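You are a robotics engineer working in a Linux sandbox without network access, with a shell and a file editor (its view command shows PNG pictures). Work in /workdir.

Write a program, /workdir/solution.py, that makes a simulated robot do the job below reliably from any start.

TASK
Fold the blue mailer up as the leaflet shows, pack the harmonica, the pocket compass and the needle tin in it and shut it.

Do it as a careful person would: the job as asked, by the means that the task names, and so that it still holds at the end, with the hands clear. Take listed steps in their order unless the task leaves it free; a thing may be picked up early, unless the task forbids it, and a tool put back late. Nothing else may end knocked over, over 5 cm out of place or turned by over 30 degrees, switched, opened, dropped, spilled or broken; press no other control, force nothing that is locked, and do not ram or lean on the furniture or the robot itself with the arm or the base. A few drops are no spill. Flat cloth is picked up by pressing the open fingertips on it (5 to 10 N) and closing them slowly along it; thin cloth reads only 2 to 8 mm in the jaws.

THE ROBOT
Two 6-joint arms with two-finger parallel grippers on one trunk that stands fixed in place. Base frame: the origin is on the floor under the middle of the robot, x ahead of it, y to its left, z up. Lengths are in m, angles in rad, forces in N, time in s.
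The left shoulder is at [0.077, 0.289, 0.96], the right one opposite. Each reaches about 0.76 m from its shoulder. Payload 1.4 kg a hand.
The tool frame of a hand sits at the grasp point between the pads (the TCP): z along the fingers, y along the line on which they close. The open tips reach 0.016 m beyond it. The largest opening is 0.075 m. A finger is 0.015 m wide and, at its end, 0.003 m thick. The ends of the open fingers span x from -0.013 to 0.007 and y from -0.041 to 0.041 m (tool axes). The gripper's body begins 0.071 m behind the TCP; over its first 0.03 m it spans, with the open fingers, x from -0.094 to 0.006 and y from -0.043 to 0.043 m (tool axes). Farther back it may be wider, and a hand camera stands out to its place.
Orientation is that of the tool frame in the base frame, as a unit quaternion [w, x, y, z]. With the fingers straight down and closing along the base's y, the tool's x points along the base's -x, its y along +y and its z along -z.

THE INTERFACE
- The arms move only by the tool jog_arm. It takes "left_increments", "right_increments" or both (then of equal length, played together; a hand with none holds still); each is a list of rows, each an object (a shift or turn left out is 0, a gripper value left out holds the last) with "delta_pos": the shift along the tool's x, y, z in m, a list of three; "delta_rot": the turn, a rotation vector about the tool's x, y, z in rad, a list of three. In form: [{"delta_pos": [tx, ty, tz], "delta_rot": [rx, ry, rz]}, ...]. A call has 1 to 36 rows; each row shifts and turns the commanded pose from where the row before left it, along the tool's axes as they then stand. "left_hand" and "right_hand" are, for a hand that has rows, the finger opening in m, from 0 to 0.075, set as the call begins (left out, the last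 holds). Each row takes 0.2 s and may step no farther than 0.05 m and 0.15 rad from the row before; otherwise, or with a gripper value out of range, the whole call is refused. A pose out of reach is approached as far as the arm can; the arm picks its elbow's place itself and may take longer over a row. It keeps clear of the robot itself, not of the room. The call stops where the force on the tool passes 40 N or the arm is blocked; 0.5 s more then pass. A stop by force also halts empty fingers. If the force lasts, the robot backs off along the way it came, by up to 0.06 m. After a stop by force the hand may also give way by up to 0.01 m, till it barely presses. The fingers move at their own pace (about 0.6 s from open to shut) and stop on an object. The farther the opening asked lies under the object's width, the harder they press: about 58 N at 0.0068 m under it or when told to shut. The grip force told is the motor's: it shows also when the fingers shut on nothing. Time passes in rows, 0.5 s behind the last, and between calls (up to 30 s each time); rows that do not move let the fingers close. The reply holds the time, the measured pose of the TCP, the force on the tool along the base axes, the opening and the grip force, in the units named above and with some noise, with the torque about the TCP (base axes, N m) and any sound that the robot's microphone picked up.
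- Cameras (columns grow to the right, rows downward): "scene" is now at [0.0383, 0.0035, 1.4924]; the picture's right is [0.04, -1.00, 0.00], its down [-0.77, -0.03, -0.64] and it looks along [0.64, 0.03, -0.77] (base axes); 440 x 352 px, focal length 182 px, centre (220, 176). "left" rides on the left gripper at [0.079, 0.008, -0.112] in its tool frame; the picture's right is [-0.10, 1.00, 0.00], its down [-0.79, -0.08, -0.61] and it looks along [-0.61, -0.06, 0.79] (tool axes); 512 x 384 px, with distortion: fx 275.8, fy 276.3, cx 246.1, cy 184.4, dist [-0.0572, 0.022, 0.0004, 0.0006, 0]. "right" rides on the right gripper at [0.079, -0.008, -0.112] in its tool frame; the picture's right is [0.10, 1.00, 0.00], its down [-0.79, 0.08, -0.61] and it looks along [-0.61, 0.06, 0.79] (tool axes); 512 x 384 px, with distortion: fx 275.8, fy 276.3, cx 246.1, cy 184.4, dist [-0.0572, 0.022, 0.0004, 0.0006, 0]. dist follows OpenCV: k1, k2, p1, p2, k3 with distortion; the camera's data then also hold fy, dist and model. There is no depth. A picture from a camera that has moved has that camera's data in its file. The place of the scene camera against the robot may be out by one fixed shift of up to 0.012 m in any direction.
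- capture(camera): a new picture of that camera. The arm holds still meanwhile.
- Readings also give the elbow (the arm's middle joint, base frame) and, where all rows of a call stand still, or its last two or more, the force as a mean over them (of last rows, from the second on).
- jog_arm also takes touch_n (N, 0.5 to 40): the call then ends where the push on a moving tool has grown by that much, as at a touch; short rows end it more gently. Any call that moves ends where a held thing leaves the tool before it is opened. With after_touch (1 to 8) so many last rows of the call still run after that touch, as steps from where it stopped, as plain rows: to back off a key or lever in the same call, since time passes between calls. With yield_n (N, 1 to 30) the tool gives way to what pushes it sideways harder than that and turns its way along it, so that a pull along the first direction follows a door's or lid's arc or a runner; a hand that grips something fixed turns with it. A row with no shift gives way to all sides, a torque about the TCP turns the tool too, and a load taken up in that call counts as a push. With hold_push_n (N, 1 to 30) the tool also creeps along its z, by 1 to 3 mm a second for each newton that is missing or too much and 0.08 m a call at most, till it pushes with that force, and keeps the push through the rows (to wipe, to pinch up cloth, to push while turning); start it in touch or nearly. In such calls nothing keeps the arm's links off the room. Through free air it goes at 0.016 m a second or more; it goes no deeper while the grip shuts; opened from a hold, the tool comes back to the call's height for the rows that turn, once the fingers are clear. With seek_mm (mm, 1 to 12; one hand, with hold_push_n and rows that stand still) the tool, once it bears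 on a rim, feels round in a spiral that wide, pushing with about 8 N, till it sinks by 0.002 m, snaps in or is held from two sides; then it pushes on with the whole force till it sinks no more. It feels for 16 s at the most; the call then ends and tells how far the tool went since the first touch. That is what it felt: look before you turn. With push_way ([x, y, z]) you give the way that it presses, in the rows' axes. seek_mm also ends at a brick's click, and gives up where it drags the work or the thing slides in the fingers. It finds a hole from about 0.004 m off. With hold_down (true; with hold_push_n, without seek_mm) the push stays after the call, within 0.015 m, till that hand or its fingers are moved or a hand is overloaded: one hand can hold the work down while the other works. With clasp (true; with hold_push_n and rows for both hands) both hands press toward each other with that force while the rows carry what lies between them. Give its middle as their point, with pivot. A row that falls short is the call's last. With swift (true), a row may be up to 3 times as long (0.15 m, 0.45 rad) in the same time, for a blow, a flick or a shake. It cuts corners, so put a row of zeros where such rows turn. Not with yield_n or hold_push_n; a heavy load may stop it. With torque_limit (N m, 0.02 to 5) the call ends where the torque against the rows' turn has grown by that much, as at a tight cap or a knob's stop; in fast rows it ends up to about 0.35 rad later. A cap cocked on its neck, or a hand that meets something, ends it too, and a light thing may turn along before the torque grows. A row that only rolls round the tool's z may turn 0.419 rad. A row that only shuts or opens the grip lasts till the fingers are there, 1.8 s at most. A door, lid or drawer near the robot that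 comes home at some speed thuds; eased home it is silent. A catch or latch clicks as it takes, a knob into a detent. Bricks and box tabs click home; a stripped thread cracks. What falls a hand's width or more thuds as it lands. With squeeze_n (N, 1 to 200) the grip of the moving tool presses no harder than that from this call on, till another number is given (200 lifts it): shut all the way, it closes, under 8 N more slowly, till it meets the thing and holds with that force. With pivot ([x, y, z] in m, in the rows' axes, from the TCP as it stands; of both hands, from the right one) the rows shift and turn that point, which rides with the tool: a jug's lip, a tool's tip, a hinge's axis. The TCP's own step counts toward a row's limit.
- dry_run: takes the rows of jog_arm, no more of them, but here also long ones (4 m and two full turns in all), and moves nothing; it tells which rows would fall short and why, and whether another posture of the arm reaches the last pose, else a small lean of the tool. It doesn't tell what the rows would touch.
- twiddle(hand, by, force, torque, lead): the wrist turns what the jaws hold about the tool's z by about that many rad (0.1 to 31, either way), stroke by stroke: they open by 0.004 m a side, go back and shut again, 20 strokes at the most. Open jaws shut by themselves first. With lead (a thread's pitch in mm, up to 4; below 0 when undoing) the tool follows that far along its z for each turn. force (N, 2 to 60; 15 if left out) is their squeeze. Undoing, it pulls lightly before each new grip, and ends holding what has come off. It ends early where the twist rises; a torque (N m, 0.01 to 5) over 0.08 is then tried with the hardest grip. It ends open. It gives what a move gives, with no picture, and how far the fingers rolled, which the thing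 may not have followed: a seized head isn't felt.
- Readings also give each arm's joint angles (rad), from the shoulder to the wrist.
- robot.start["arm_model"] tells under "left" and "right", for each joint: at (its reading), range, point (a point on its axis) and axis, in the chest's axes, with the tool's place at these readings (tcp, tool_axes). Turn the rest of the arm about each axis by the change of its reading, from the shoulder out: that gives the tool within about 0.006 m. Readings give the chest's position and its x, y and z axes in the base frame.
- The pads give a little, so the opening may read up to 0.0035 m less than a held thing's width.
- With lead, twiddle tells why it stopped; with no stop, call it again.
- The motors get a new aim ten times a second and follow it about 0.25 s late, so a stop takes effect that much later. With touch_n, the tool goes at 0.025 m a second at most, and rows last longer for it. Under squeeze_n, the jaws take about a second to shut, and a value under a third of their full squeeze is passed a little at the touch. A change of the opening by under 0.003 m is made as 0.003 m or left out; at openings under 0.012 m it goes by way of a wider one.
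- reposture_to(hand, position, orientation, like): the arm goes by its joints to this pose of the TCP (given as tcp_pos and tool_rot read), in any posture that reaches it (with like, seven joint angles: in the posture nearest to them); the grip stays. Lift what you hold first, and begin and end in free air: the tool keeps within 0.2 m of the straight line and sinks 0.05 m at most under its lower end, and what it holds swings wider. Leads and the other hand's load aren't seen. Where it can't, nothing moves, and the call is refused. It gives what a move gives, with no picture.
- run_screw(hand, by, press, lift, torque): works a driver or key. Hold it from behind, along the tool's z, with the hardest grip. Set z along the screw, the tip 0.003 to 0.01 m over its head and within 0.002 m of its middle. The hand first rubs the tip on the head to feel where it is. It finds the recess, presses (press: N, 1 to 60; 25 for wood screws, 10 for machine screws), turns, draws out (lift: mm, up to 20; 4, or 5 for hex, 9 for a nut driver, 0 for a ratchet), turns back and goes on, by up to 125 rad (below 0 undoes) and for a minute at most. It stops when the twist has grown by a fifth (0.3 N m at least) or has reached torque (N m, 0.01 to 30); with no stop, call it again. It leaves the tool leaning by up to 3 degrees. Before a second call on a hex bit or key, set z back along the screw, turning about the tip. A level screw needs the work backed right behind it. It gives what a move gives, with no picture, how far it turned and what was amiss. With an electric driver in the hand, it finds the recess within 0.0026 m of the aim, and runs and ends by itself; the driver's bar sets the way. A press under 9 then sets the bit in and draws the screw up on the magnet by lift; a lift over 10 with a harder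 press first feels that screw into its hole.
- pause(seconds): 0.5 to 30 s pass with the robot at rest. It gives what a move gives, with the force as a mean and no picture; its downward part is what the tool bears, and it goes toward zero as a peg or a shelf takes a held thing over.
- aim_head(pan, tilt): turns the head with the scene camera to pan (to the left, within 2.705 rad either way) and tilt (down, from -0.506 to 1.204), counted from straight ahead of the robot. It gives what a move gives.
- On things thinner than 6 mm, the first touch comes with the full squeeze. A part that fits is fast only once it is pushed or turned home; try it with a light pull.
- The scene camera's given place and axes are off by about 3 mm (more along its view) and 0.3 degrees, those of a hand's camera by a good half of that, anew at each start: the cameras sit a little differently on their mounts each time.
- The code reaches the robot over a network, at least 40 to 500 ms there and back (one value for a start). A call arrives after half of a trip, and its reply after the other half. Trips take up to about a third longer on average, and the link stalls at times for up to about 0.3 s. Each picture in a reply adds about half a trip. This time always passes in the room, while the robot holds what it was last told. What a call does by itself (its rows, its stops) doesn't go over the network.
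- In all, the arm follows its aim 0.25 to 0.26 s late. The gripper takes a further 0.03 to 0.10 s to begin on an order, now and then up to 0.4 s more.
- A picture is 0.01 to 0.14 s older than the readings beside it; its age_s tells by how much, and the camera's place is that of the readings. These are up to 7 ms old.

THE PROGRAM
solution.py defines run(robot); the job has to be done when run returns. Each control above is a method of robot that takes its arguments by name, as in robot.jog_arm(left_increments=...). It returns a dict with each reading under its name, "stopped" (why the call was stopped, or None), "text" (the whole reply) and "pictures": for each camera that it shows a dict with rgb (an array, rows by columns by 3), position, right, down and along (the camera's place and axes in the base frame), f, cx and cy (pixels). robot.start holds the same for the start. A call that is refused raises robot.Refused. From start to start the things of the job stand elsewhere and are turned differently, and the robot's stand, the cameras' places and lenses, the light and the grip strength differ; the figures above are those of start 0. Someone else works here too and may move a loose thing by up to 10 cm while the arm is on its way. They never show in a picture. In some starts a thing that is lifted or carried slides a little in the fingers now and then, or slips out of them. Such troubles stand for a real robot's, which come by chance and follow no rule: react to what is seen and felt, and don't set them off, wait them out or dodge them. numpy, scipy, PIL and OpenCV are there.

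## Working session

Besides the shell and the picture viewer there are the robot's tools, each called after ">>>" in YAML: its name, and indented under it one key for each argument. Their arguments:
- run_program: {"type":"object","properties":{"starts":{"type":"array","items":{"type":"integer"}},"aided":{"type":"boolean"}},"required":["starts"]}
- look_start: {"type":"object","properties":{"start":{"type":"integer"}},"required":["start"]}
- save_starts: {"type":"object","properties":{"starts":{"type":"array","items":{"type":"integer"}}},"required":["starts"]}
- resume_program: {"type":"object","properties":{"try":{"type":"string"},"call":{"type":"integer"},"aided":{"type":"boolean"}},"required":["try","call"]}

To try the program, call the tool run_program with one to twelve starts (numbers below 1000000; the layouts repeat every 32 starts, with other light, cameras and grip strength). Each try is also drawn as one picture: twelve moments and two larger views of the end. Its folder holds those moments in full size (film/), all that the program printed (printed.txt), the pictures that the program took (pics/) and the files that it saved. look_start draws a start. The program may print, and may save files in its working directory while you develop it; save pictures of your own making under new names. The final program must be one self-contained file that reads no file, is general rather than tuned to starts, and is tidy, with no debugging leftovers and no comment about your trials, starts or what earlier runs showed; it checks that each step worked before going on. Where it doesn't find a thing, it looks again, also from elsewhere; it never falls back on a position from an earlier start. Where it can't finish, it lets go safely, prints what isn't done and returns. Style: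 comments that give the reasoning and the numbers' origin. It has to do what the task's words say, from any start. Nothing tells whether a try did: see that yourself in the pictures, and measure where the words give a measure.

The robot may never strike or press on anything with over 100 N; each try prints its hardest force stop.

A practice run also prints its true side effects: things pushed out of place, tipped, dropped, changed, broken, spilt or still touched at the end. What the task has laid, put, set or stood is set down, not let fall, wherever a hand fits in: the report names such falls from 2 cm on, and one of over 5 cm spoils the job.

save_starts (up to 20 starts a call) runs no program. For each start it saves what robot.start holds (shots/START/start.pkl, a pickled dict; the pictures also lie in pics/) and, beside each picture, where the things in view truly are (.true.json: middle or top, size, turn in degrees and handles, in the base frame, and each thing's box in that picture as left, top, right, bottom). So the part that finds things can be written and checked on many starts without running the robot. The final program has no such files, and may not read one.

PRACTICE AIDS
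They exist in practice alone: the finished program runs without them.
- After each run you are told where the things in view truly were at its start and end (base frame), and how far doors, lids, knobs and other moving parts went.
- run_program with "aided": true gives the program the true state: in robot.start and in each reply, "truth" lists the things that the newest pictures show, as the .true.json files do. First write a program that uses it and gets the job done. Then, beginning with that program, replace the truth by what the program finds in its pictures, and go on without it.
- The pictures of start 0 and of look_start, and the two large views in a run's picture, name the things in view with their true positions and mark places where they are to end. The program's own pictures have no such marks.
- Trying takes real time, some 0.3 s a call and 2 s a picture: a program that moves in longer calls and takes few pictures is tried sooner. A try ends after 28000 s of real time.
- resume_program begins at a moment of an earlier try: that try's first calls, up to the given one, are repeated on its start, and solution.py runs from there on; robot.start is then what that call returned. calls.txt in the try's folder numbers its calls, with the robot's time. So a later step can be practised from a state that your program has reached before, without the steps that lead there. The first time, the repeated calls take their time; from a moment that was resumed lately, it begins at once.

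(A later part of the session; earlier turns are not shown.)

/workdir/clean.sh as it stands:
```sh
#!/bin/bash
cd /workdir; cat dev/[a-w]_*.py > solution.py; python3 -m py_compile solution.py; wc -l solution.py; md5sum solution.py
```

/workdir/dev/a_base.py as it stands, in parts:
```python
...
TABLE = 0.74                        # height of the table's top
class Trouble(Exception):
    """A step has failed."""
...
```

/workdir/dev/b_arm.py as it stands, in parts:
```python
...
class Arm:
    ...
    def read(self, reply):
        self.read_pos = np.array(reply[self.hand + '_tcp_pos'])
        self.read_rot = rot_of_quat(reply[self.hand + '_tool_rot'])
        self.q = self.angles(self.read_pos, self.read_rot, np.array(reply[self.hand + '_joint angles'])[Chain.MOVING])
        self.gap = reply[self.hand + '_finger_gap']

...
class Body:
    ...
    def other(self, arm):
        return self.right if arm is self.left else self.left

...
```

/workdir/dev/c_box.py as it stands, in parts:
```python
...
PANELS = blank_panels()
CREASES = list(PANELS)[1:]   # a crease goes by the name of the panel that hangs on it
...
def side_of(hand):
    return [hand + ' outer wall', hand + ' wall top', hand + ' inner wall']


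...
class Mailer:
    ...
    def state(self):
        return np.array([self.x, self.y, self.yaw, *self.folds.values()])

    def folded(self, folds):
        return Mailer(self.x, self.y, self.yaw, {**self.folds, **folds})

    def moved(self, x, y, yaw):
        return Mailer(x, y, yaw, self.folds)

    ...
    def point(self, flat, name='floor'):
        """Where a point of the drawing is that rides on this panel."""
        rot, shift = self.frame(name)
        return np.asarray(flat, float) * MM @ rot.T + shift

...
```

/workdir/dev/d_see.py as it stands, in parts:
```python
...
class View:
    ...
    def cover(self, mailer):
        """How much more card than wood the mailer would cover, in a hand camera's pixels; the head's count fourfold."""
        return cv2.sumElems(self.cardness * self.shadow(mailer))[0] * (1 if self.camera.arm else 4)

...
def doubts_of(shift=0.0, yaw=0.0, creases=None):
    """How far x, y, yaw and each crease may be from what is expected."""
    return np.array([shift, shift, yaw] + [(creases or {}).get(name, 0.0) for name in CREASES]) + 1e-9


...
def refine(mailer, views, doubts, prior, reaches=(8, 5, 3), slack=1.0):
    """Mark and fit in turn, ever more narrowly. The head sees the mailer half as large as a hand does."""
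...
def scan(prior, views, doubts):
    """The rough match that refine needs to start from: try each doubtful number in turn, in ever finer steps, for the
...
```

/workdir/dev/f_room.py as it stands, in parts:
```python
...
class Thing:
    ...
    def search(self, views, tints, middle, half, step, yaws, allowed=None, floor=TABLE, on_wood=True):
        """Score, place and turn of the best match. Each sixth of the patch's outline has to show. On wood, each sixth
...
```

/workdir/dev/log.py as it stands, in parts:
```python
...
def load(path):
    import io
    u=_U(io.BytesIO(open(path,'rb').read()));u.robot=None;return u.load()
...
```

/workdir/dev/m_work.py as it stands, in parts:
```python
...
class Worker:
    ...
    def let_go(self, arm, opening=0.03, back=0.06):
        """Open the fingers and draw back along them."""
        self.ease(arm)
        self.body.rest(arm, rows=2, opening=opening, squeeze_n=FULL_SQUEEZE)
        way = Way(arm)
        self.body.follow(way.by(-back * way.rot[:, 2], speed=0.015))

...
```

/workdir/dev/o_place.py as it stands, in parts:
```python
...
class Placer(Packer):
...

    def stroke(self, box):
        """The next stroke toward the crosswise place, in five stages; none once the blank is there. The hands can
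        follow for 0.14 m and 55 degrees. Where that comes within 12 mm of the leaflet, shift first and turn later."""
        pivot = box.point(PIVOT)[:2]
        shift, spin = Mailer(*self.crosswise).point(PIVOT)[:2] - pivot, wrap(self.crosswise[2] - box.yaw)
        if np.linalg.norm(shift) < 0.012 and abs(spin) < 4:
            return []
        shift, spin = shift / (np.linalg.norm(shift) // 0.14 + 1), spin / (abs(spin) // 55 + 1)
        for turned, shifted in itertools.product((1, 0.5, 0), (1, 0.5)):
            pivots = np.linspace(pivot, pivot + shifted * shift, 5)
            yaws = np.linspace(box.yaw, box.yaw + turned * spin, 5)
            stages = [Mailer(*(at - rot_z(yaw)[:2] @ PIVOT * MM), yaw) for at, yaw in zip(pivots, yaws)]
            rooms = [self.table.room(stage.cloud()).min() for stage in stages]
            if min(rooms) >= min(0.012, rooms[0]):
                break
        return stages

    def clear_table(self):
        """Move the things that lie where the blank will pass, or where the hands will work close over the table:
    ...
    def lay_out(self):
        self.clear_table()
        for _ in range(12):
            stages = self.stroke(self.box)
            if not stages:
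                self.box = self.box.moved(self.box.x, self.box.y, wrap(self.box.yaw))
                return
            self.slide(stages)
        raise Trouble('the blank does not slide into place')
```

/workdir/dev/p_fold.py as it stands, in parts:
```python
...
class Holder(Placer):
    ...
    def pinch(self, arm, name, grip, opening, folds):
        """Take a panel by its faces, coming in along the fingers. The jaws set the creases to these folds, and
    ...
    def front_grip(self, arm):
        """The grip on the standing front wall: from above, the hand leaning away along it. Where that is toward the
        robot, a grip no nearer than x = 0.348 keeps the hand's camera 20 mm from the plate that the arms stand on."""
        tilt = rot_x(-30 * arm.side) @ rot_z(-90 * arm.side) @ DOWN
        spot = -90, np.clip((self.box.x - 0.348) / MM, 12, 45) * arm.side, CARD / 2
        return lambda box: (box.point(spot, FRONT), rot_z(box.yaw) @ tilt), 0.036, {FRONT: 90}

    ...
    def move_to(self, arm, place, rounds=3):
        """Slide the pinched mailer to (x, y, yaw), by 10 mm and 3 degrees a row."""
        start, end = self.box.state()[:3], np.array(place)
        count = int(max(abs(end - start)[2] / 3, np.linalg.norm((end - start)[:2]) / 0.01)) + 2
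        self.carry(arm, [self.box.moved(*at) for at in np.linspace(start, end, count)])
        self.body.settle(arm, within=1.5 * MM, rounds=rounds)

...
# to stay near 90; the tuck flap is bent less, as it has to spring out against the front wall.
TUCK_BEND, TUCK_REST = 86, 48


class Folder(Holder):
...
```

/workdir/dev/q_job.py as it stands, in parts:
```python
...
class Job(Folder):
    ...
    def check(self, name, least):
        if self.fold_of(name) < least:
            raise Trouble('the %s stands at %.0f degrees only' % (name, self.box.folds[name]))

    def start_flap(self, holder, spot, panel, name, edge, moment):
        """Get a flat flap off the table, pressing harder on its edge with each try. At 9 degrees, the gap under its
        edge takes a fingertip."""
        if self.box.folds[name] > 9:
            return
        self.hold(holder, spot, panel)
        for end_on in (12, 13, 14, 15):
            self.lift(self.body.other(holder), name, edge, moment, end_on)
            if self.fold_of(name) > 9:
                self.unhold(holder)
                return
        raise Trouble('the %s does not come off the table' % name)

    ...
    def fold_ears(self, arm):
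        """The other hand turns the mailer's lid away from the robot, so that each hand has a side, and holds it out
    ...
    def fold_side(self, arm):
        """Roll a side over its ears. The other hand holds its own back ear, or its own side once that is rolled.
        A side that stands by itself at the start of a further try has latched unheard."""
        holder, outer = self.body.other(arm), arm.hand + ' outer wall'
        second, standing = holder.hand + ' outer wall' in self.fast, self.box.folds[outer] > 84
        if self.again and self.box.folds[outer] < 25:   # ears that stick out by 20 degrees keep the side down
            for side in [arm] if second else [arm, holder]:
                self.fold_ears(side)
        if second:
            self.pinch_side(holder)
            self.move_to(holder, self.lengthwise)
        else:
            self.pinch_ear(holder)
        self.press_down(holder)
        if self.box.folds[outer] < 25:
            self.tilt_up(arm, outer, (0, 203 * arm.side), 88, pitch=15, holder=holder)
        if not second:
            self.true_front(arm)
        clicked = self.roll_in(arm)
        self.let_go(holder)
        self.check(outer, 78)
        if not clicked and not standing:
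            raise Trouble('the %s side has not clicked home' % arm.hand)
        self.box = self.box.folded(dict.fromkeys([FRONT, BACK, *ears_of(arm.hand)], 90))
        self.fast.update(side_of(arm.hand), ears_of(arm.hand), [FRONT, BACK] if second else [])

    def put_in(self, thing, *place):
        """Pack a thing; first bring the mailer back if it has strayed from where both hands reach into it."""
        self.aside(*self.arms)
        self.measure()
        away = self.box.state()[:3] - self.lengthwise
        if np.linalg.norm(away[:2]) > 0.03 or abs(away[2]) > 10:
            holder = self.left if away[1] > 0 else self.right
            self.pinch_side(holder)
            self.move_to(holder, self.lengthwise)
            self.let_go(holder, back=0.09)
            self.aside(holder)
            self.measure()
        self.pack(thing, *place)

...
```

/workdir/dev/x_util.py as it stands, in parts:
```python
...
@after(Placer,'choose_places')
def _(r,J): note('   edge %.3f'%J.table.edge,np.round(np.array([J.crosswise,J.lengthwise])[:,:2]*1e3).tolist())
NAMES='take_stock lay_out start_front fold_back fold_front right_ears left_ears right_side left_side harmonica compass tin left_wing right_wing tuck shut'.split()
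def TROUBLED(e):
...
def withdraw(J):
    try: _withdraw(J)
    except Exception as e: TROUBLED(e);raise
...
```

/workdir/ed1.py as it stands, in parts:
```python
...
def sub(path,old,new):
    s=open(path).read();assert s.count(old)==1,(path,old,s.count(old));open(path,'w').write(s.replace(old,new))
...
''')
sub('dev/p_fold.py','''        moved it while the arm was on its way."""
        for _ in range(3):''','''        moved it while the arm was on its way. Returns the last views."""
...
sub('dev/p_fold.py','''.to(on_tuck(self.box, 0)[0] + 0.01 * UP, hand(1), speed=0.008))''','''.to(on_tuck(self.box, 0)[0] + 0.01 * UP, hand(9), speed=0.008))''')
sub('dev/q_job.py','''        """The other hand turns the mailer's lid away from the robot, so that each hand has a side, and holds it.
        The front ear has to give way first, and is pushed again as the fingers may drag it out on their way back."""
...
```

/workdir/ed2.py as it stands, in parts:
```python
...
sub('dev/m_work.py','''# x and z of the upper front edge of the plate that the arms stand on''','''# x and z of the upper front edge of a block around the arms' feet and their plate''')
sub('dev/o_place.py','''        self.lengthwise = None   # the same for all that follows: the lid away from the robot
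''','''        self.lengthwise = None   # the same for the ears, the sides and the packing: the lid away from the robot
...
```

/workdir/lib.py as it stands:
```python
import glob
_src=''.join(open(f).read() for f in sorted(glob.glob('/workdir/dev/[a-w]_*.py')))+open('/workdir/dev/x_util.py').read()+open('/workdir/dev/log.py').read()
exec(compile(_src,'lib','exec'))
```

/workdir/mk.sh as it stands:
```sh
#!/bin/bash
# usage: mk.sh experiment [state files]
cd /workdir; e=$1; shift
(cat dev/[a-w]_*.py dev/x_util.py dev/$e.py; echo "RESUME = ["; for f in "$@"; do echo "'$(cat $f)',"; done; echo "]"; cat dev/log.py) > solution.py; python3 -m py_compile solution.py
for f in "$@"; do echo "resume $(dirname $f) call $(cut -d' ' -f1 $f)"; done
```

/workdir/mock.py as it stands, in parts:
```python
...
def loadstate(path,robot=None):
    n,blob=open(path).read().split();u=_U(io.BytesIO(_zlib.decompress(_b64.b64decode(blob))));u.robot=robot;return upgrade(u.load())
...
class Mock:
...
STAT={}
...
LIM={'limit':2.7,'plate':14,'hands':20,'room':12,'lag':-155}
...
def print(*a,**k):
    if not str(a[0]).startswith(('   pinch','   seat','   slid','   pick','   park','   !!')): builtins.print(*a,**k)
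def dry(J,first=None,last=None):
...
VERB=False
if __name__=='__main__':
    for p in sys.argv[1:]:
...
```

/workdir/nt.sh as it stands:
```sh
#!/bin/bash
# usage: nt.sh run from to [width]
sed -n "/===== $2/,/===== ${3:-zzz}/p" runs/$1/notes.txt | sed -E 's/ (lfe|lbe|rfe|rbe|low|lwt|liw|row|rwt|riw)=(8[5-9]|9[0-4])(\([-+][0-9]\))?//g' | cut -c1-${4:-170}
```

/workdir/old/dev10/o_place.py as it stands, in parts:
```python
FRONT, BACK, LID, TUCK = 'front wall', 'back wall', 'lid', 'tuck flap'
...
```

View /workdir/v/a.png

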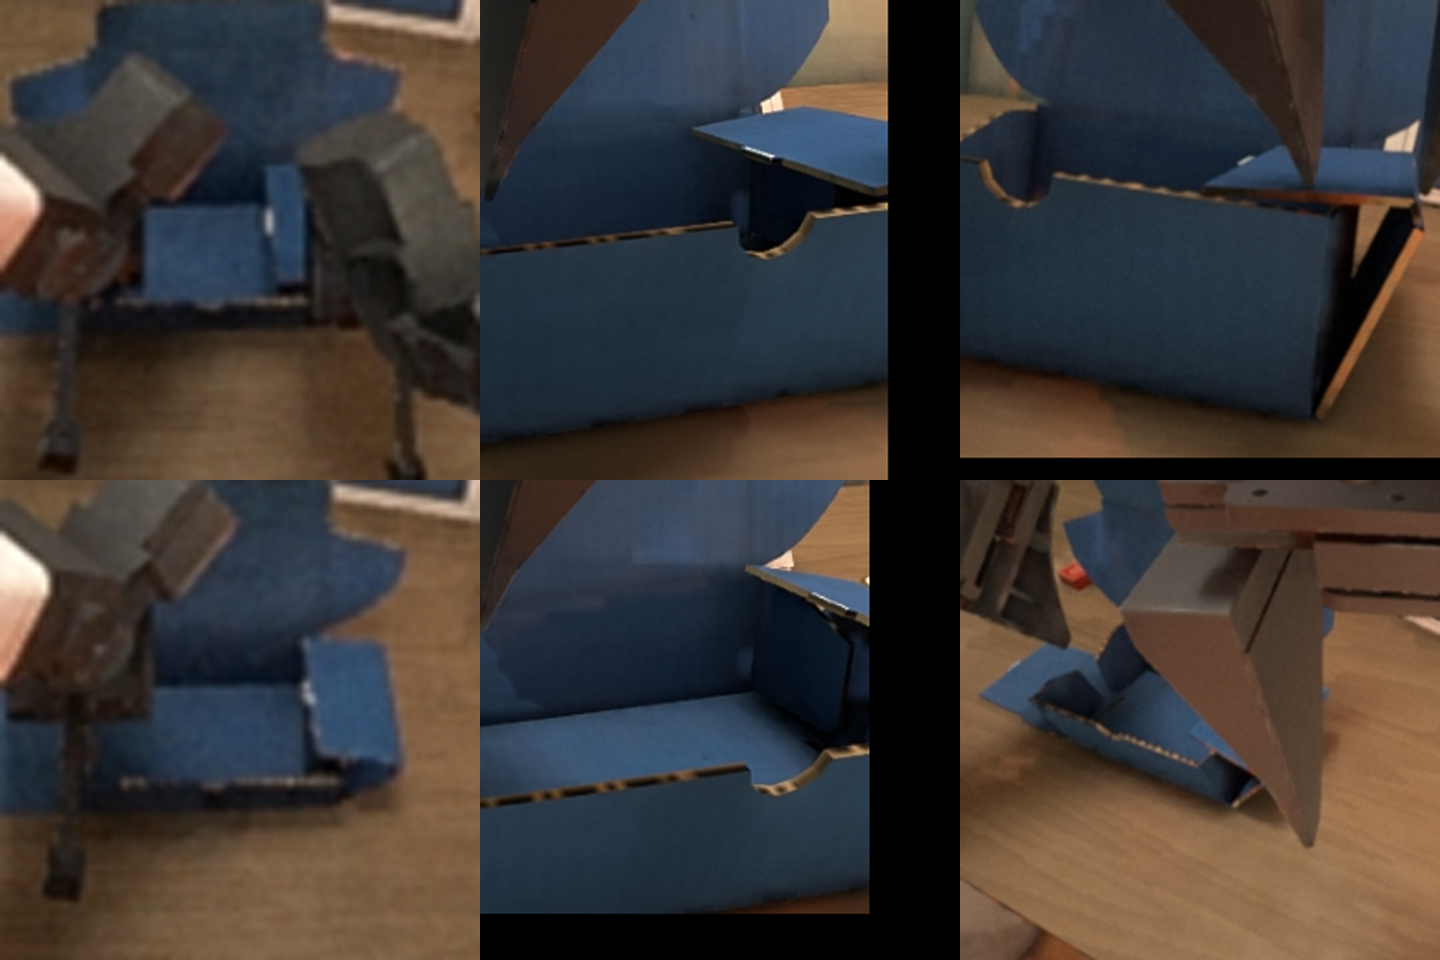

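```bash
cd /workdir && grep -n -A9 "def cover" dev/d_see.py; grep -n -A3 "def side_of" dev/c_box.py; cat > t_c.py <<'EOF'
exec(open('lib.py').read())
import sys,re
for r in sys.argv[1:]:
    cur=None;ok=None
    for l in open(r+'/notes.txt'):
        m=re.search(r'===== (\w+)',l)
        if m: cur=m[1]
        if ' seat (' in l: ok='True' in l
        if 'M check<fold_side' in l:
            d=load('%s/m%04d.pk'%(r,int(l.split()[0])));names=side_of(cur.split('_')[0]);M=d['est']
            a,b=(M.folded(dict(zip(names,f))) for f in ((90,90,90),(52,41,72)))
            print(r[5:],cur[0],ok,sum(v.cover(a)-v.cover(b) for v in d['views']),[int(v.cover(a)-v.cover(b)) for v in d['views']],round(M.folds[names[0]]))
EOF
ls -d runs/090_start* runs/088_start* | xargs -P2 -n12 python3 t_c.py | sort -k3,3 -k4,4n | awk '$3=="False" || ++n<=6'
```

```text
122:    def cover(self, mailer):
123-        """How much more card than wood the mailer would cover, in a hand camera's pixels; the head's count fourfold."""
124-        return cv2.sumElems(self.cardness * self.shadow(mailer))[0] * (1 if self.camera.arm else 4)
125-
126-    def misfit(self, mailer):
127-        """Of the pixels that the mailer would cover, how many show wood, and how many there are."""
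128-        covered = (self.shadow(mailer) > 0) & (self.hidden == 0)
129-        return np.array([(self.blueness[covered] < -0.1).sum(), covered.sum()])
130-
131-
69:def side_of(hand):
70-    return [hand + ' outer wall', hand + ' wall top', hand + ' inner wall']
71-
72-
088_start65 r False -4831.487044651061 [0, 37, -4868] 49
088_start65 r False -4574.3099969141185 [0, 64, -4639] 53
090_start135 r False -2843.4195573963225 [0, -190, -2652] 57
088_start65 r False -2014.0004160180688 [0, 356, -2370] 52
088_start80 r False 784.4132762700319 [0, 248, 535] 63
090_start135 r False 3213.5212008729577 [0, -16, 3229] 174
090_start137 r True 4419.896349336952 [4, 188, 4227] 92
090_start139 r True 5165.5027576722205 [25, 402, 4737] 90
090_start155 r True 5413.479745179415 [0, 587, 4825] 87
090_start132 r True 5623.518005587161 [26, 500, 5096] 90
090_start138 r True 5696.048293165863 [12, 513, 5170] 91
090_start135 r True 5705.299808632582 [25, -50, 5730] 87
```

```bash
cd /workdir && cat > ed42.py <<'EOF'
exec(open('ed1.py').read().split('# cover')[0])
sub('dev/q_job.py','''        A side that stands by itself at the start of a further try has latched unheard."""
        holder, outer = self.body.other(arm), arm.hand + ' outer wall'
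        second, standing = holder.hand + ' outer wall' in self.fast, self.box.folds[outer] > 84
        if self.again and self.box.folds[outer] < 25:   # ears that stick out by 20 degrees keep the side down
            for side in [arm] if second else [arm, holder]:
                self.fold_ears(side)
''','''        A side that stands square by itself at the start of a further try has latched unheard."""
        holder, outer = self.body.other(arm), arm.hand + ' outer wall'
        second = holder.hand + ' outer wall' in self.fast
        standing = all(abs(self.box.folds[name] - 90) < 15 for name in side_of(arm.hand))
        if self.again and self.box.folds[outer] < 25:   # ears that stick out by 20 degrees keep the side down
            for side in [arm] if second else [arm, holder]:
                self.fold_ears(side)
        elif self.again and not second and self.strayed():   # an ear is too limp to steer the mailer by
            self.pinch(holder, FRONT, *self.front_grip(holder))
            self.move_to(holder, self.lengthwise)
            self.let_go(holder)
''')
sub('dev/q_job.py','''        self.check(outer, 78)
        if not clicked and not standing:
            raise Trouble('the %s side has not clicked home' % arm.hand)
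''','''        if not clicked and not standing:
            self.box = self.box.folded(dict(zip(side_of(arm.hand), SIDE_REST)))
            raise Trouble('the %s side has not clicked home' % arm.hand)
        self.check(outer, 78)
''')
sub('dev/q_job.py','''        away = self.box.state()[:3] - self.lengthwise
        if np.linalg.norm(away[:2]) > 0.03 or abs(away[2]) > 10:
            holder = self.left if away[1] > 0 else self.right
''','''        if self.strayed():
            holder = self.left if self.box.y > self.lengthwise[1] else self.right
''')
sub('dev/q_job.py','''    def start_flap(self,''','''    def strayed(self):
        """Whether the mailer has left the place where both hands reach into it."""
        away = self.box.state()[:3] - self.lengthwise
        return np.linalg.norm(away[:2]) > 0.03 or abs(away[2]) > 10

    def start_flap(self,''')
sub('dev/q_job.py','''"""Pack a thing; first bring the mailer back if it has strayed from where both hands reach into it."""''','''"""Pack a thing; first bring the mailer back by one of its sides if it has strayed."""''')
sub('dev/p_fold.py','''TUCK_BEND, TUCK_REST = 86, 48
''','''TUCK_BEND, TUCK_REST = 86, 48
SIDE_REST = 52, 41, 72   # so a rolled side's three creases, bent by 90, 75 and 125, spring back to these if unlatched
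''')
sub('dev/o_place.py','''    def stroke(self, box):''','''    def stroke(self, box, slack=1.0):''')
sub('dev/o_place.py','''        if np.linalg.norm(shift) < 0.012 and abs(spin) < 4:''','''        if np.linalg.norm(shift) < 0.012 * slack and abs(spin) < 4 * slack:''')
sub('dev/o_place.py','''        self.clear_table()
        for _ in range(12):
            stages = self.stroke(self.box)
''','''        """The soft arms swallow a stroke of only a few degrees, so after five strokes less and less is asked."""
        self.clear_table()
        for count in range(12):
            stages = self.stroke(self.box, slack=1 + 0.12 * max(0, count - 4))
''')
EOF
python3 ed42.py && ./mk.sh e1 && cat > t_d.py <<'EOF'
exec(open('lib.py').read())
import sys
for f in sys.argv[1:]:
    d=load(f);names=side_of('right');prior=d['prior'].folded(dict(zip(names,SIDE_REST)))
    creases={n:6 if prior.folds[n]>10 else 3 for n in CREASES if prior.point(PANELS[n].outline,n)[:,2].max()>=TABLE+0.001}
    doubts=doubts_of(0.05,20,{**creases,**dict.fromkeys(names,45)})
    M=refine(scan(prior,d['views'],doubts),d['views'],doubts,prior)
    print(f[5:],d['who'],[round(M.folds[n]) for n in names+[FRONT,BACK]],(M.state()[:3]-d['est'].state()[:3])*(1e3,1e3,1))
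EOF
grep -n "side_of(" dev/q_job.py | tail -3
echo runs/090_start135/m{0927,1045}.pk runs/088_start65/m{0881,0996,1111}.pk runs/088_start80/m0910.pk | xargs -P2 -n3 python3 t_d.py
```

```text
127:        self.fast.update(side_of(arm.hand), ears_of(arm.hand), [FRONT, BACK] if second else [])
188:                ('rolling the right side in', side_of('right'), self.fold_side, right),
189:                ('rolling the left side in', side_of('left'), self.fold_side, left),
090_start135/m0927.pk insist [54, 40, 69, 82, 84] [0.  2.1 0. ]
090_start135/m1045.pk insist [54, 48, 60, 81, 86] [-0.  0.  0.]
088_start65/m0881.pk insist [49, 55, 72, 88, 90] [-0.   0.2 -0. ]
088_start65/m0996.pk insist [50, 53, 75, 83, 90] [ 0.1 -0.2  0. ]
088_start65/m1111.pk insist [52, 52, 53, 83, 90] [ 0.   0.1 -0. ]
088_start80/m0910.pk insist [52, 45, 74, 78, 87] [-0.  -0.1 -0. ]
```

```bash
cd /workdir && cat > t_e.py <<'EOF'
exec(open('mock.py').read().split("if __name__")[0])
for p in sys.argv[1:]:
    for dx,dy,dyaw in ((0.02,0.005,12),(0.035,0.01,22),(-0.02,0,-12)):
        J=loadstate(p);ROBOT=J.robot=J.body.robot=Mock();ROBOT.job=J;J.withdraw()
        x,y,_=J.lengthwise;J.box=J.box.moved(x+dx,y+dy,dyaw).folded(dict(zip(side_of('right'),SIDE_REST)));J.again=True
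        try: J.fold_side(J.right);r='ok'
        except Trouble as e: r=str(e)
        builtins.print(p[5:17],dyaw,r,[(k,round(v)) for (k,w),v in STAT.items() if v<LIM[k.split()[0]]-8 and 'limit' not in k]);STAT.clear()
    for dx,dy,dyaw in ((0,0.015,7),(0.01,-0.015,-7),(-0.02,0,7),(-0.02,0,-7)):
        J=loadstate(p.replace('left_ears','lay_out'));x,y,yaw=J.crosswise;J.box=J.box.moved(x+dx,y+dy,yaw+dyaw)
        import contextlib,io
        with contextlib.redirect_stdout(io.StringIO()) as o: ok=dry(J,last='right_ears')
        builtins.print('   crosswise',dx,dy,dyaw,ok,'' if ok else o.getvalue()[-200:])
EOF
ls runs/090_start{135,137,144,158}/state_left_ears.txt | xargs -P2 -n2 python3 t_e.py
```

```text
090_start144 12 ok []
090_start144 22 ok []
090_start144 -12 ok []
   crosswise 0 0.015 7 True 
   crosswise 0.01 -0.015 -7 True 
   crosswise -0.02 0 7 True 
   crosswise -0.02 0 -7 True 
090_start158 12 ok []
090_start158 22 ok []
090_start158 -12 ok []
   crosswise 0 0.015 7 True 
   crosswise 0.01 -0.015 -7 True 
   crosswise -0.02 0 7 True 
   crosswise -0.02 0 -7 True 
090_start135 12 ok []
090_start135 22 ok []
090_start135 -12 ok []
   crosswise 0 0.015 7 True 
   crosswise 0.01 -0.015 -7 True 
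   crosswise -0.02 0 7 True 
   crosswise -0.02 0 -7 True 
090_start137 12 ok []
090_start137 22 ok []
090_start137 -12 ok []
   crosswise 0 0.015 7 True 
   crosswise 0.01 -0.015 -7 True 
   crosswise -0.02 0 7 True 
   crosswise -0.02 0 -7 True 
```

```bash
cd /workdir && for s in 137 149 158 139; do grep ">>" runs/090_start$s/notes.txt | grep -v "held thing\|click" | cut -c1-170; done; ./nt.sh 090_start155 shut | cut -c1-150 | head -24; ./nt.sh 090_start144 harmonica left_wing | cut -c1-140 | head -36; ./clean.sh; grep -n -i "trial\|earlier run\|debug\|start [0-9]\|truth\|todo\|print(" solution.py; awk 'length>120' solution.py | wc -l; sed -n 1,45p solution.py
```

```text
821    >> push_flap<fold_ears stopped in row 5 (left hand): the force on the tool passed its limit at 40 N (the readings
368    >> close_on<scoop stopped in row 1 (right hand): the force on the tool passed its limit at 40 N (the reading
343    >> lift<start_flap stopped in row 4 (left hand): the force on the tool passed its limit at 40 N (the readings
1258 ===== shut
1264 M back_up<shut 402 49 -0.4 fw=90 bw=90 l=-7 tf=50 llw=107 rlw=93 misfit 0.03
1275 M close_lid<shut 404 50 -0.8 fw=90 bw=90 l=-4 tf=41 llw=108 rlw=89 misfit 0.09
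1309 1309 trouble: Trouble('the tuck flap does not pass the front wall') @ close_lid:2155<shut:2329
1321 M insist 411 49 -1.3 fw=90 bw=90 l=64 tf=34 llw=110 rlw=88 misfit 0.13
1327 M back_up<shut 409 47 -1.3 fw=90 bw=90 l=63 tf=64 llw=110 rlw=87 misfit 0.03
1338 M close_lid<shut 410 47 -1.1 fw=90 bw=90 l=63 tf=99 llw=110 rlw=84 misfit 0.01
1344 M close_lid<shut 411 48 -1.6 fw=90 bw=90 l=63 tf=102 llw=110 rlw=76 misfit 0.01
1394 M check<shut 397 52 1.6 fw=90 bw=90 l=96 tf=82 llw=110 rlw=72 misfit 0.03
1400 M hold<press_lid 398 53 1.8 fw=90 bw=90 l=95 tf=83 llw=110 rlw=70 misfit 0.04
1411 M check<shut 397 51 1.6 fw=90 bw=90 l=96 tf=82 llw=110 rlw=72 misfit 0.02
1411 == checkpoint shut t None
940 ===== harmonica
945 M put_in<insist 421 29 -0.4 fw=90 bw=90 l=-9 tf=25 misfit 0.02
950 S harmonica 0.84 [ 355. -383.] -15.0
960    take harmonica right True gap 26.5
962 H harmonica 0.26 1.0 
963    >> travel<pack stopped in row 4 (right hand): the held thing left the tool; the commanded pose is now the
963 963 trouble: Trouble('stopped in row 4 (right hand): the held thing left the tool; the commanded pose is now the measured one') @ follow
971 M insist 421 30 -0.4 fw=90 bw=90 l=-9 tf=24 misfit 0.02
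974 M put_in<insist 421 30 -0.4 fw=90 bw=90 l=-9 tf=24 misfit 0.02
997    found harmonica 0.89 [ 356. -381.]
1001 S harmonica 0.86 [ 359. -382.] -13.5
1008    take harmonica right True gap 26.5
1011 H harmonica 0.26 -1.2 
1026 B harmonica 0.82 [30.   2.2] -90 
1026 == checkpoint harmonica t None
1026 ===== compass
1030 M put_in<insist 424 30 -0.2 fw=90 bw=90 l=-9 tf=25 misfit 0.05
1035 S pocket compass 0.95 [ 580. -248.] 140
1047    take pocket compass right True gap 46.9
1050 H pocket compass 0.44 -3.0 
1064 B pocket compass 0.92 [-17.9 -26.1] 134.17966151703604 
1064 == checkpoint compass t None
1064 ===== tin
1068 M put_in<insist 424 29 -0.2 fw=90 bw=90 l=-9 tf=25 rlw=3 misfit 0.08
1073 S needle tin 0.83 [362. 455.] -73.5
1083    take needle tin left True gap 35.4
1085 H needle tin 0.19 1.5 
1098 B needle tin 0.88 [-10.1  30. ] 0 
1098 == checkpoint tin t None
1098 ===== left_wing
2414 solution.py
20b33884e8378b8dc513ca80e4183e60  solution.py
853:                trial = around + k * step * doubts * (np.arange(len(doubts)) == index)
854:                gain = score(trial)
856:                    best, state = gain, trial
2411:            print('Gave up on %s: %s.' % (task, failure))
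2412:            print('Not done: %s.' % ', '.join(later[0] for later in steps[index:]))
2414:    print('The mailer is folded, packed and shut.')
0
"""Fold the blue roll-end mailer as the leaflet shows, pack three things in it and shut it.

The order is the leaflet's: back and front wall up, the four ears in, each side rolled over its ears until its tab
clicks into the floor, the things in, the lid's wings and tuck flap bent, the lid shut. Three facts shape the work:

- The hands truly lie millimetres and degrees from where they are read. The flat blank has a known outline, so it
  first serves as a pattern to calibrate the joints and the cameras.
- The joints are soft and have friction, and the force reading is too rough for card. So each command is the aim, plus
  a lead that crosses the friction, plus the deflection that gives the wanted push.
- Folded card springs back. Each crease is bent well beyond its right angle, held there, and then measured by fitting
  a hinged model of the blank to the pictures.

The base frame and the joints are in m and rad. The mailer's drawing and points of the tool are in mm; folds, yaws,
leans and pitches are in degrees.
"""
import contextlib
import copy
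import functools
import itertools
import re

import cv2
import numpy as np
from scipy.ndimage import map_coordinates
from scipy.spatial import cKDTree
from scipy.spatial.transform import Rotation

MM = 0.001
DEG = np.pi / 180
UP = np.array([0.0, 0.0, 1.0])
DOWN = np.diag([-1.0, 1.0, -1.0])   # fingers down, the hand's camera toward the robot
TABLE = 0.74                        # height of the table's top


class Trouble(Exception):
    """A step has failed."""


# ======================================================================================================== geometry

def turn(axis, angle):
    """Rotation matrix about a unit axis (Rodrigues)."""
    x, y, z = axis
    k = np.array([[0, -z, y], [z, 0, -x], [-y, x, 0]])
    return np.eye(3) + np.sin(angle) * k + (1 - np.cos(angle)) * k @ k
```

```bash
cd /workdir && sed -i 's/trial = around/shifted = around/; s/score(trial)/score(shifted)/; s/= gain, trial/= gain, shifted/' dev/d_see.py && ./clean.sh && python3 - <<'EOF'
import dis,builtins,types,re,importlib.util
src=open('solution.py').read();g={};exec(compile(src,'solution.py','exec'),g)
def walk(c):
    yield c
    for k in c.co_consts:
        if isinstance(k,types.CodeType): yield from walk(k)
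print('undefined',{i.argval for c in walk(compile(src,'s','exec')) for i in dis.get_instructions(c) if i.opname=='LOAD_GLOBAL' and i.argval not in g and not hasattr(builtins,i.argval)})
names=re.findall(r'def (\w+)',src)+re.findall(r'^\s*([A-Z_]{2,}) =',src,re.M)
print('unused',[n for n in set(names) if len(re.findall(r'\b'+n+r'\b',src))<2])
attrs=set(re.findall(r'self\.(\w+)\(',src));print('no def',[a for a in attrs if not re.search(r'def '+a+r'\b',src)])
print('open/read',re.findall(r'\bopen\(|pickle|imread|import os',src),max(map(len,src.split('\n'))))
EOF
sed -n 846,858p solution.py; awk '/def fold_side/,/def fold_wing/' solution.py; mkdir -p old/dev15 && cp dev/*.py old/dev15/ && cp solution.py old/clean_15.py; (ls runs/090_start{137,144}/state_take_stock.txt | xargs -P2 -n1 python3 mock.py) | cut -c1-150
```

```text
2414 solution.py
1753be5a64bb10db8dd6d29953210204  solution.py
undefined set()
unused []
no def []
open/read [] 120
    best = score(state)
    for step, count in ((0.5, 4), (0.33, 2), (0.33, 5), (0.17, 2), (0.08, 2)):
        for index in np.argsort(-widths):
            if widths[index] * step < 0.3:
                break
            around = state
            for k in (*range(-count, 0), *range(1, count + 1)):
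                shifted = around + k * step * doubts * (np.arange(len(doubts)) == index)
                gain = score(shifted)
                if gain > best:
                    best, state = gain, shifted
    return Mailer.of(state)

    def fold_side(self, arm):
        """Roll a side over its ears. The other hand holds its own back ear, or its own side once that is rolled.
        A side that stands square by itself at the start of a further try has latched unheard."""
        holder, outer = self.body.other(arm), arm.hand + ' outer wall'
        second = holder.hand + ' outer wall' in self.fast
        standing = all(abs(self.box.folds[name] - 90) < 15 for name in side_of(arm.hand))
        if self.again and self.box.folds[outer] < 25:   # ears that stick out by 20 degrees keep the side down
            for side in [arm] if second else [arm, holder]:
                self.fold_ears(side)
        elif self.again and not second and self.strayed():   # an ear is too limp to steer the mailer by
            self.pinch(holder, FRONT, *self.front_grip(holder))
            self.move_to(holder, self.lengthwise)
            self.let_go(holder)
        if second:
            self.pinch_side(holder)
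            self.move_to(holder, self.lengthwise)
        else:
            self.pinch_ear(holder)
        self.press_down(holder)
        if self.box.folds[outer] < 25:
            self.tilt_up(arm, outer, (0, 203 * arm.side), 88, pitch=15, holder=holder)
        if not second:
            self.true_front(arm)
        clicked = self.roll_in(arm)
        self.let_go(holder)
        if not clicked and not standing:
            self.box = self.box.folded(dict(zip(side_of(arm.hand), SIDE_REST)))
            raise Trouble('the %s side has not clicked home' % arm.hand)
        self.check(outer, 78)
        self.box = self.box.folded(dict.fromkeys([FRONT, BACK, *ears_of(arm.hand)], 90))
        self.fast.update(side_of(arm.hand), ears_of(arm.hand), [FRONT, BACK] if second else [])

    def put_in(self, thing, *place):
        """Pack a thing; first bring the mailer back by one of its sides if it has strayed."""
        self.aside(*self.arms)
        self.measure()
        if self.strayed():
            holder = self.left if self.box.y > self.lengthwise[1] else self.right
            self.pinch_side(holder)
            self.move_to(holder, self.lengthwise)
            self.let_go(holder, back=0.09)
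            self.aside(holder)
            self.measure()
        self.pack(thing, *place)

    def fold_wing(self, arm):
#### runs/090_start144/state_take_stock.txt
     ! lag r -157 hold<start_flap
#### runs/090_start137/state_take_stock.txt
     ! plate l -11 travel<hover
     ! plate l -6 pinch<fold_ears
     ! plate l 10 travel<pick
     ! plate l 10 take<pick
```

>>> run_program:
  starts: [160,161,163,165,166,168,172,175,179,182,186,191]
  aided: false

```text
start 160: the program ran to its end; ended at 1756 s after 1369 calls; force stops 1, the hardest at 40 N; side effects: none; picture: runs/091_start160/film.png
truly, at the start (base frame, m): blue mailer middle [0.397, 0.024, 0.741], turned -75.0 degrees; harmonica middle [0.457, -0.278, 0.748], turned -58.0 degrees; blue mailer inside top [0.401, 0.025, 0.743], turned -75.0 degrees; pocket compass middle [0.553, -0.219, 0.748], turned 12.0 degrees; needle tin middle [0.441, 0.24, 0.748], turned -14.0 degrees; blue mailer left front ear middle [0.29, 0.106, 0.741], turned to -0.0 degrees (shut 90.0, open 0.0); blue mailer left outer wall middle [0.365, 0.14, 0.741], turned to -0.0 degrees (shut 90.0, open 0.0); blue mailer left wall top middle [0.356, 0.173, 0.741], turned to -0.0 degrees (shut 90.0, open 0.0); blue mailer right front ear middle [0.346, -0.101, 0.741], turned to -0.0 degrees (shut 90.0, open 0.0); blue mailer front wall middle [0.317, 0.002, 0.741], turned to 0.0 degrees (shut 90.0, open 0.0); blue mailer left inner wall middle [0.347, 0.206, 0.741], turned to -0.0 degrees (shut 90.0, open 0.0); blue mailer right inner wall middle [0.447, -0.158, 0.741], turned to -0.0 degrees (shut 90.0, open 0.0); blue mailer right wall top middle [0.438, -0.126, 0.741], turned to -0.0 degrees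 (shut 90.0, open 0.0); blue mailer right outer wall middle [0.428, -0.092, 0.741], turned to -0.0 degrees (shut 90.0, open 0.0); blue mailer left back ear middle [0.447, 0.149, 0.741], turned to 0.0 degrees (shut 90.0, open 0.0); blue mailer back wall middle [0.477, 0.046, 0.741], turned to -0.0 degrees (shut 90.0, open 0.0)
truly, at the end (base frame, m): blue mailer left wall top middle [0.425, 0.133, 0.804], turned to 93.1 degrees (shut 90.0, open 0.0); blue mailer left outer wall middle [0.425, 0.136, 0.773], turned to 89.6 degrees (shut 90.0, open 0.0); blue mailer left inner wall middle [0.425, 0.129, 0.773], turned to 86.3 degrees (shut 90.0, open 0.0); blue mailer left lid wing middle [0.426, 0.12, 0.78], turned to 100.8 degrees (shut 90.0, open 0.0); copper shield can middle [0.405, -0.57, 0.773], turned -90.0 degrees; blue mailer lid middle [0.423, 0.048, 0.802], turned to 91.5 degrees (shut 90.0, open 0.0); blue mailer front wall middle [0.371, 0.049, 0.773], turned to 89.2 degrees (shut 90.0, open 0.0); blue mailer tuck flap middle [0.374, 0.049, 0.772], turned to 88.1 degrees (shut 90.0, open 0.0); blue mailer right wall top middle [0.421, -0.037, 0.804], turned to 91.3 degrees (shut 90.0, open 0.0); blue mailer right outer wall middle [0.421, -0.041, 0.773], turned to 89.6 degrees (shut 90.0, open 0.0); blue mailer right inner wall middle [0.421, -0.034, 0.774], turned to 88.0 degrees (shut 90.0, open 0.0); blue mailer right lid wing middle [0.423, -0.024, 0.78], turned to 102.9 degrees (shut 90.0, open 0.0); silvered amplifier tube middle [0.527, -0.582, 0.79], turned -90.0 degrees; blue mailer back wall middle [0.474, 0.047, 0.773], turned to 91.2 degrees (shut 90.0, open 0.0); copper shield can middle [0.405, -0.66, 0.773], turned -90.0 degrees; silvered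 amplifier tube middle [0.593, -0.549, 0.79], turned -90.0 degrees
truly, parts that move: blue mailer left front ear turns from 90 (shut) to 0 (open) degrees: -0 at the start, -21.6 to 146.3 on the way, 89.4 at the end; blue mailer left outer wall turns from 90 (shut) to 0 (open) degrees: -0 at the start, -0 to 90.4 on the way, 89.6 at the end; blue mailer left wall top turns from 90 (shut) to 0 (open) degrees: -0 at the start, -0 to 99.5 on the way, 93.1 at the end; blue mailer right front ear turns from 90 (shut) to 0 (open) degrees: -0 at the start, -21.6 to 145.3 on the way, 89.4 at the end; blue mailer front wall turns from 90 (shut) to 0 (open) degrees: 0 at the start, 0 to 144.2 on the way, 89.2 at the end; blue mailer left inner wall turns from 90 (shut) to 0 (open) degrees: -0 at the start, -0.1 to 110 on the way, 86.3 at the end; blue mailer right inner wall turns from 90 (shut) to 0 (open) degrees: -0 at the start, -0.1 to 111.5 on the way, 88 at the end; blue mailer right wall top turns from 90 (shut) to 0 (open) degrees: -0 at the start, -0 to 99.4 on the way, 91.3 at the end
The mailer is folded, packed and shut.

start 161: the program ran to its end; ended at 1559 s after 1298 calls; force stops 1, the hardest at 40 N; side effects: none; picture: runs/091_start161/film.png
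truly, at the start (base frame, m): blue mailer middle [0.46, 0.112, 0.741], turned -35.0 degrees; harmonica middle [0.298, -0.165, 0.748], turned -158.0 degrees; blue mailer inside top [0.462, 0.115, 0.743], turned -35.0 degrees; pocket compass middle [0.421, -0.272, 0.748], turned 25.0 degrees; needle tin middle [0.307, 0.453, 0.748], turned 146.0 degrees; blue mailer left inner wall middle [0.305, 0.22, 0.741], turned to -0.0 degrees (shut 90.0, open 0.0); blue mailer left wall top middle [0.333, 0.2, 0.741], turned to -0.0 degrees (shut 90.0, open 0.0); blue mailer left outer wall middle [0.361, 0.18, 0.741], turned to -0.0 degrees (shut 90.0, open 0.0); blue mailer left back ear middle [0.418, 0.24, 0.741], turned to 0.0 degrees (shut 90.0, open 0.0); blue mailer left front ear middle [0.325, 0.106, 0.741], turned to -0.0 degrees (shut 90.0, open 0.0); blue mailer front wall middle [0.413, 0.044, 0.741], turned to 0.0 degrees (shut 90.0, open 0.0); blue mailer left lid wing middle [0.472, 0.304, 0.741], turned to 0.0 degrees (shut 90.0, open 0.0); blue mailer back wall middle [0.507, 0.18, 0.741], turned to -0.0 degrees (shut 90.0, open 0.0); blue mailer right front ear middle [0.502, -0.016, 0.741], turned to -0.0 degrees (shut 90.0, open 0.0); blue mailer lid middle [0.554, 0.247, 0.741], turned to -0.0 degrees (shut 90.0, open 0.0); blue mailer right outer wall middle [0.559, 0.044, 0.741], turned to -0.0 degrees (shut 90.0, open 0.0)
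truly, at the end (base frame, m): copper shield can middle [0.355, -0.47, 0.773], turned -90.0 degrees; blue mailer left wall top middle [0.404, 0.128, 0.804], turned to 92.5 degrees (shut 90.0, open 0.0); blue mailer left outer wall middle [0.404, 0.131, 0.773], turned to 89.6 degrees (shut 90.0, open 0.0); silvered amplifier tube middle [0.477, -0.482, 0.79], turned -90.0 degrees; blue mailer left inner wall middle [0.404, 0.124, 0.774], turned to 86.8 degrees (shut 90.0, open 0.0); copper shield can middle [0.355, -0.56, 0.773], turned -90.0 degrees; blue mailer left lid wing middle [0.406, 0.116, 0.779], turned to 99.2 degrees (shut 90.0, open 0.0); silvered amplifier tube middle [0.543, -0.449, 0.79], turned -90.0 degrees; amber detector tube middle [0.477, -0.548, 0.79], turned -90.0 degrees; blue mailer lid middle [0.405, 0.043, 0.802], turned to 91.5 degrees (shut 90.0, open 0.0); blue mailer front wall middle [0.353, 0.043, 0.773], turned to 89.2 degrees (shut 90.0, open 0.0); blue mailer right wall top middle [0.405, -0.042, 0.804], turned to 91.2 degrees (shut 90.0, open 0.0); silvered amplifier tube middle [0.543, -0.515, 0.79], turned -90.0 degrees; tube holder middle [0.51, -0.515, 0.748], turned -90.0 degrees; blue mailer right outer wall middle [0.405, -0.046, 0.773], turned to 89.6 degrees (shut 90.0, open 0.0); blue mailer right inner wall middle [0.405, -0.039, 0.774], turned to 88.1 degrees (shut 90.0, open 0.0)
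truly, parts that move: blue mailer left inner wall turns from 90 (shut) to 0 (open) degrees: -0 at the start, -0.1 to 109.7 on the way, 86.8 at the end; blue mailer left wall top turns from 90 (shut) to 0 (open) degrees: -0 at the start, -0.1 to 98.6 on the way, 92.5 at the end; blue mailer left outer wall turns from 90 (shut) to 0 (open) degrees: -0 at the start, -0 to 90.4 on the way, 89.6 at the end; blue mailer left back ear turns from 90 (shut) to 0 (open) degrees: 0 at the start, -27.9 to 146.2 on the way, 89.5 at the end; blue mailer left front ear turns from 90 (shut) to 0 (open) degrees: -0 at the start, -25 to 147.4 on the way, 89.4 at the end; blue mailer front wall turns from 90 (shut) to 0 (open) degrees: 0 at the start, -0.3 to 145.5 on the way, 89.2 at the end; blue mailer left lid wing turns from 90 (shut) to 0 (open) degrees: 0 at the start, 0 to 165.8 on the way, 99.2 at the end; blue mailer back wall turns from 90 (shut) to 0 (open) degrees: -0 at the start, -0 to 147.1 on the way, 91.2 at the end
The mailer is folded, packed and shut.

start 163: the program ran to its end; ended at 1663 s after 1302 calls; force stops 0; side effects: none; picture: runs/091_start163/film.png
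truly, at the start (base frame, m): blue mailer middle [0.475, 0.105, 0.741], turned -94.0 degrees; harmonica middle [0.5, -0.221, 0.748], turned -31.0 degrees; blue mailer inside top [0.479, 0.105, 0.743], turned -94.0 degrees; pocket compass middle [0.356, -0.31, 0.748], turned 62.0 degrees; needle tin middle [0.379, 0.451, 0.748], turned 154.0 degrees; blue mailer right front ear middle [0.386, 0.003, 0.741], turned to -0.0 degrees (shut 90.0, open 0.0); blue mailer left front ear middle [0.4, 0.218, 0.741], turned to -0.0 degrees (shut 90.0, open 0.0); blue mailer front wall middle [0.392, 0.111, 0.741], turned to 0.0 degrees (shut 90.0, open 0.0); blue mailer right inner wall middle [0.462, -0.083, 0.741], turned to -0.0 degrees (shut 90.0, open 0.0); blue mailer right wall top middle [0.465, -0.049, 0.741], turned to -0.0 degrees (shut 90.0, open 0.0); blue mailer right outer wall middle [0.467, -0.015, 0.741], turned to -0.0 degrees (shut 90.0, open 0.0); blue mailer left outer wall middle [0.482, 0.225, 0.741], turned to -0.0 degrees (shut 90.0, open 0.0); blue mailer left wall top middle [0.484, 0.26, 0.741], turned to -0.0 degrees (shut 90.0, open 0.0); blue mailer left inner wall middle [0.487, 0.294, 0.741], turned to -0.0 degrees (shut 90.0, open 0.0); blue mailer right back ear middle [0.549, -0.007, 0.741], turned to 0.0 degrees (shut 90.0, open 0.0); blue mailer left back ear middle [0.563, 0.207, 0.741], turned to 0.0 degrees (shut 90.0, open 0.0)
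truly, at the end (base frame, m): blue mailer left wall top middle [0.412, 0.138, 0.804], turned to 93.5 degrees (shut 90.0, open 0.0); copper shield can middle [0.405, -0.52, 0.773], turned -90.0 degrees; blue mailer left outer wall middle [0.412, 0.141, 0.773], turned to 89.6 degrees (shut 90.0, open 0.0); blue mailer left inner wall middle [0.412, 0.134, 0.773], turned to 85.9 degrees (shut 90.0, open 0.0); blue mailer left lid wing middle [0.414, 0.127, 0.779], turned to 96.4 degrees (shut 90.0, open 0.0); blue mailer lid middle [0.413, 0.053, 0.802], turned to 91.5 degrees (shut 90.0, open 0.0); blue mailer front wall middle [0.361, 0.052, 0.773], turned to 89.2 degrees (shut 90.0, open 0.0); silvered amplifier tube middle [0.527, -0.532, 0.79], turned -90.0 degrees; copper shield can middle [0.405, -0.61, 0.773], turned -90.0 degrees; blue mailer right wall top middle [0.413, -0.033, 0.804], turned to 92.2 degrees (shut 90.0, open 0.0); blue mailer right outer wall middle [0.413, -0.036, 0.773], turned to 89.6 degrees (shut 90.0, open 0.0); blue mailer right inner wall middle [0.413, -0.029, 0.774], turned to 87.1 degrees (shut 90.0, open 0.0); blue mailer back wall middle [0.464, 0.053, 0.773], turned to 91.2 degrees (shut 90.0, open 0.0); blue mailer right lid wing middle [0.414, -0.02, 0.78], turned to 100.3 degrees (shut 90.0, open 0.0); silvered amplifier tube middle [0.593, -0.499, 0.79], turned -90.0 degrees; amber detector tube middle [0.527, -0.598, 0.79], turned -90.0 degrees
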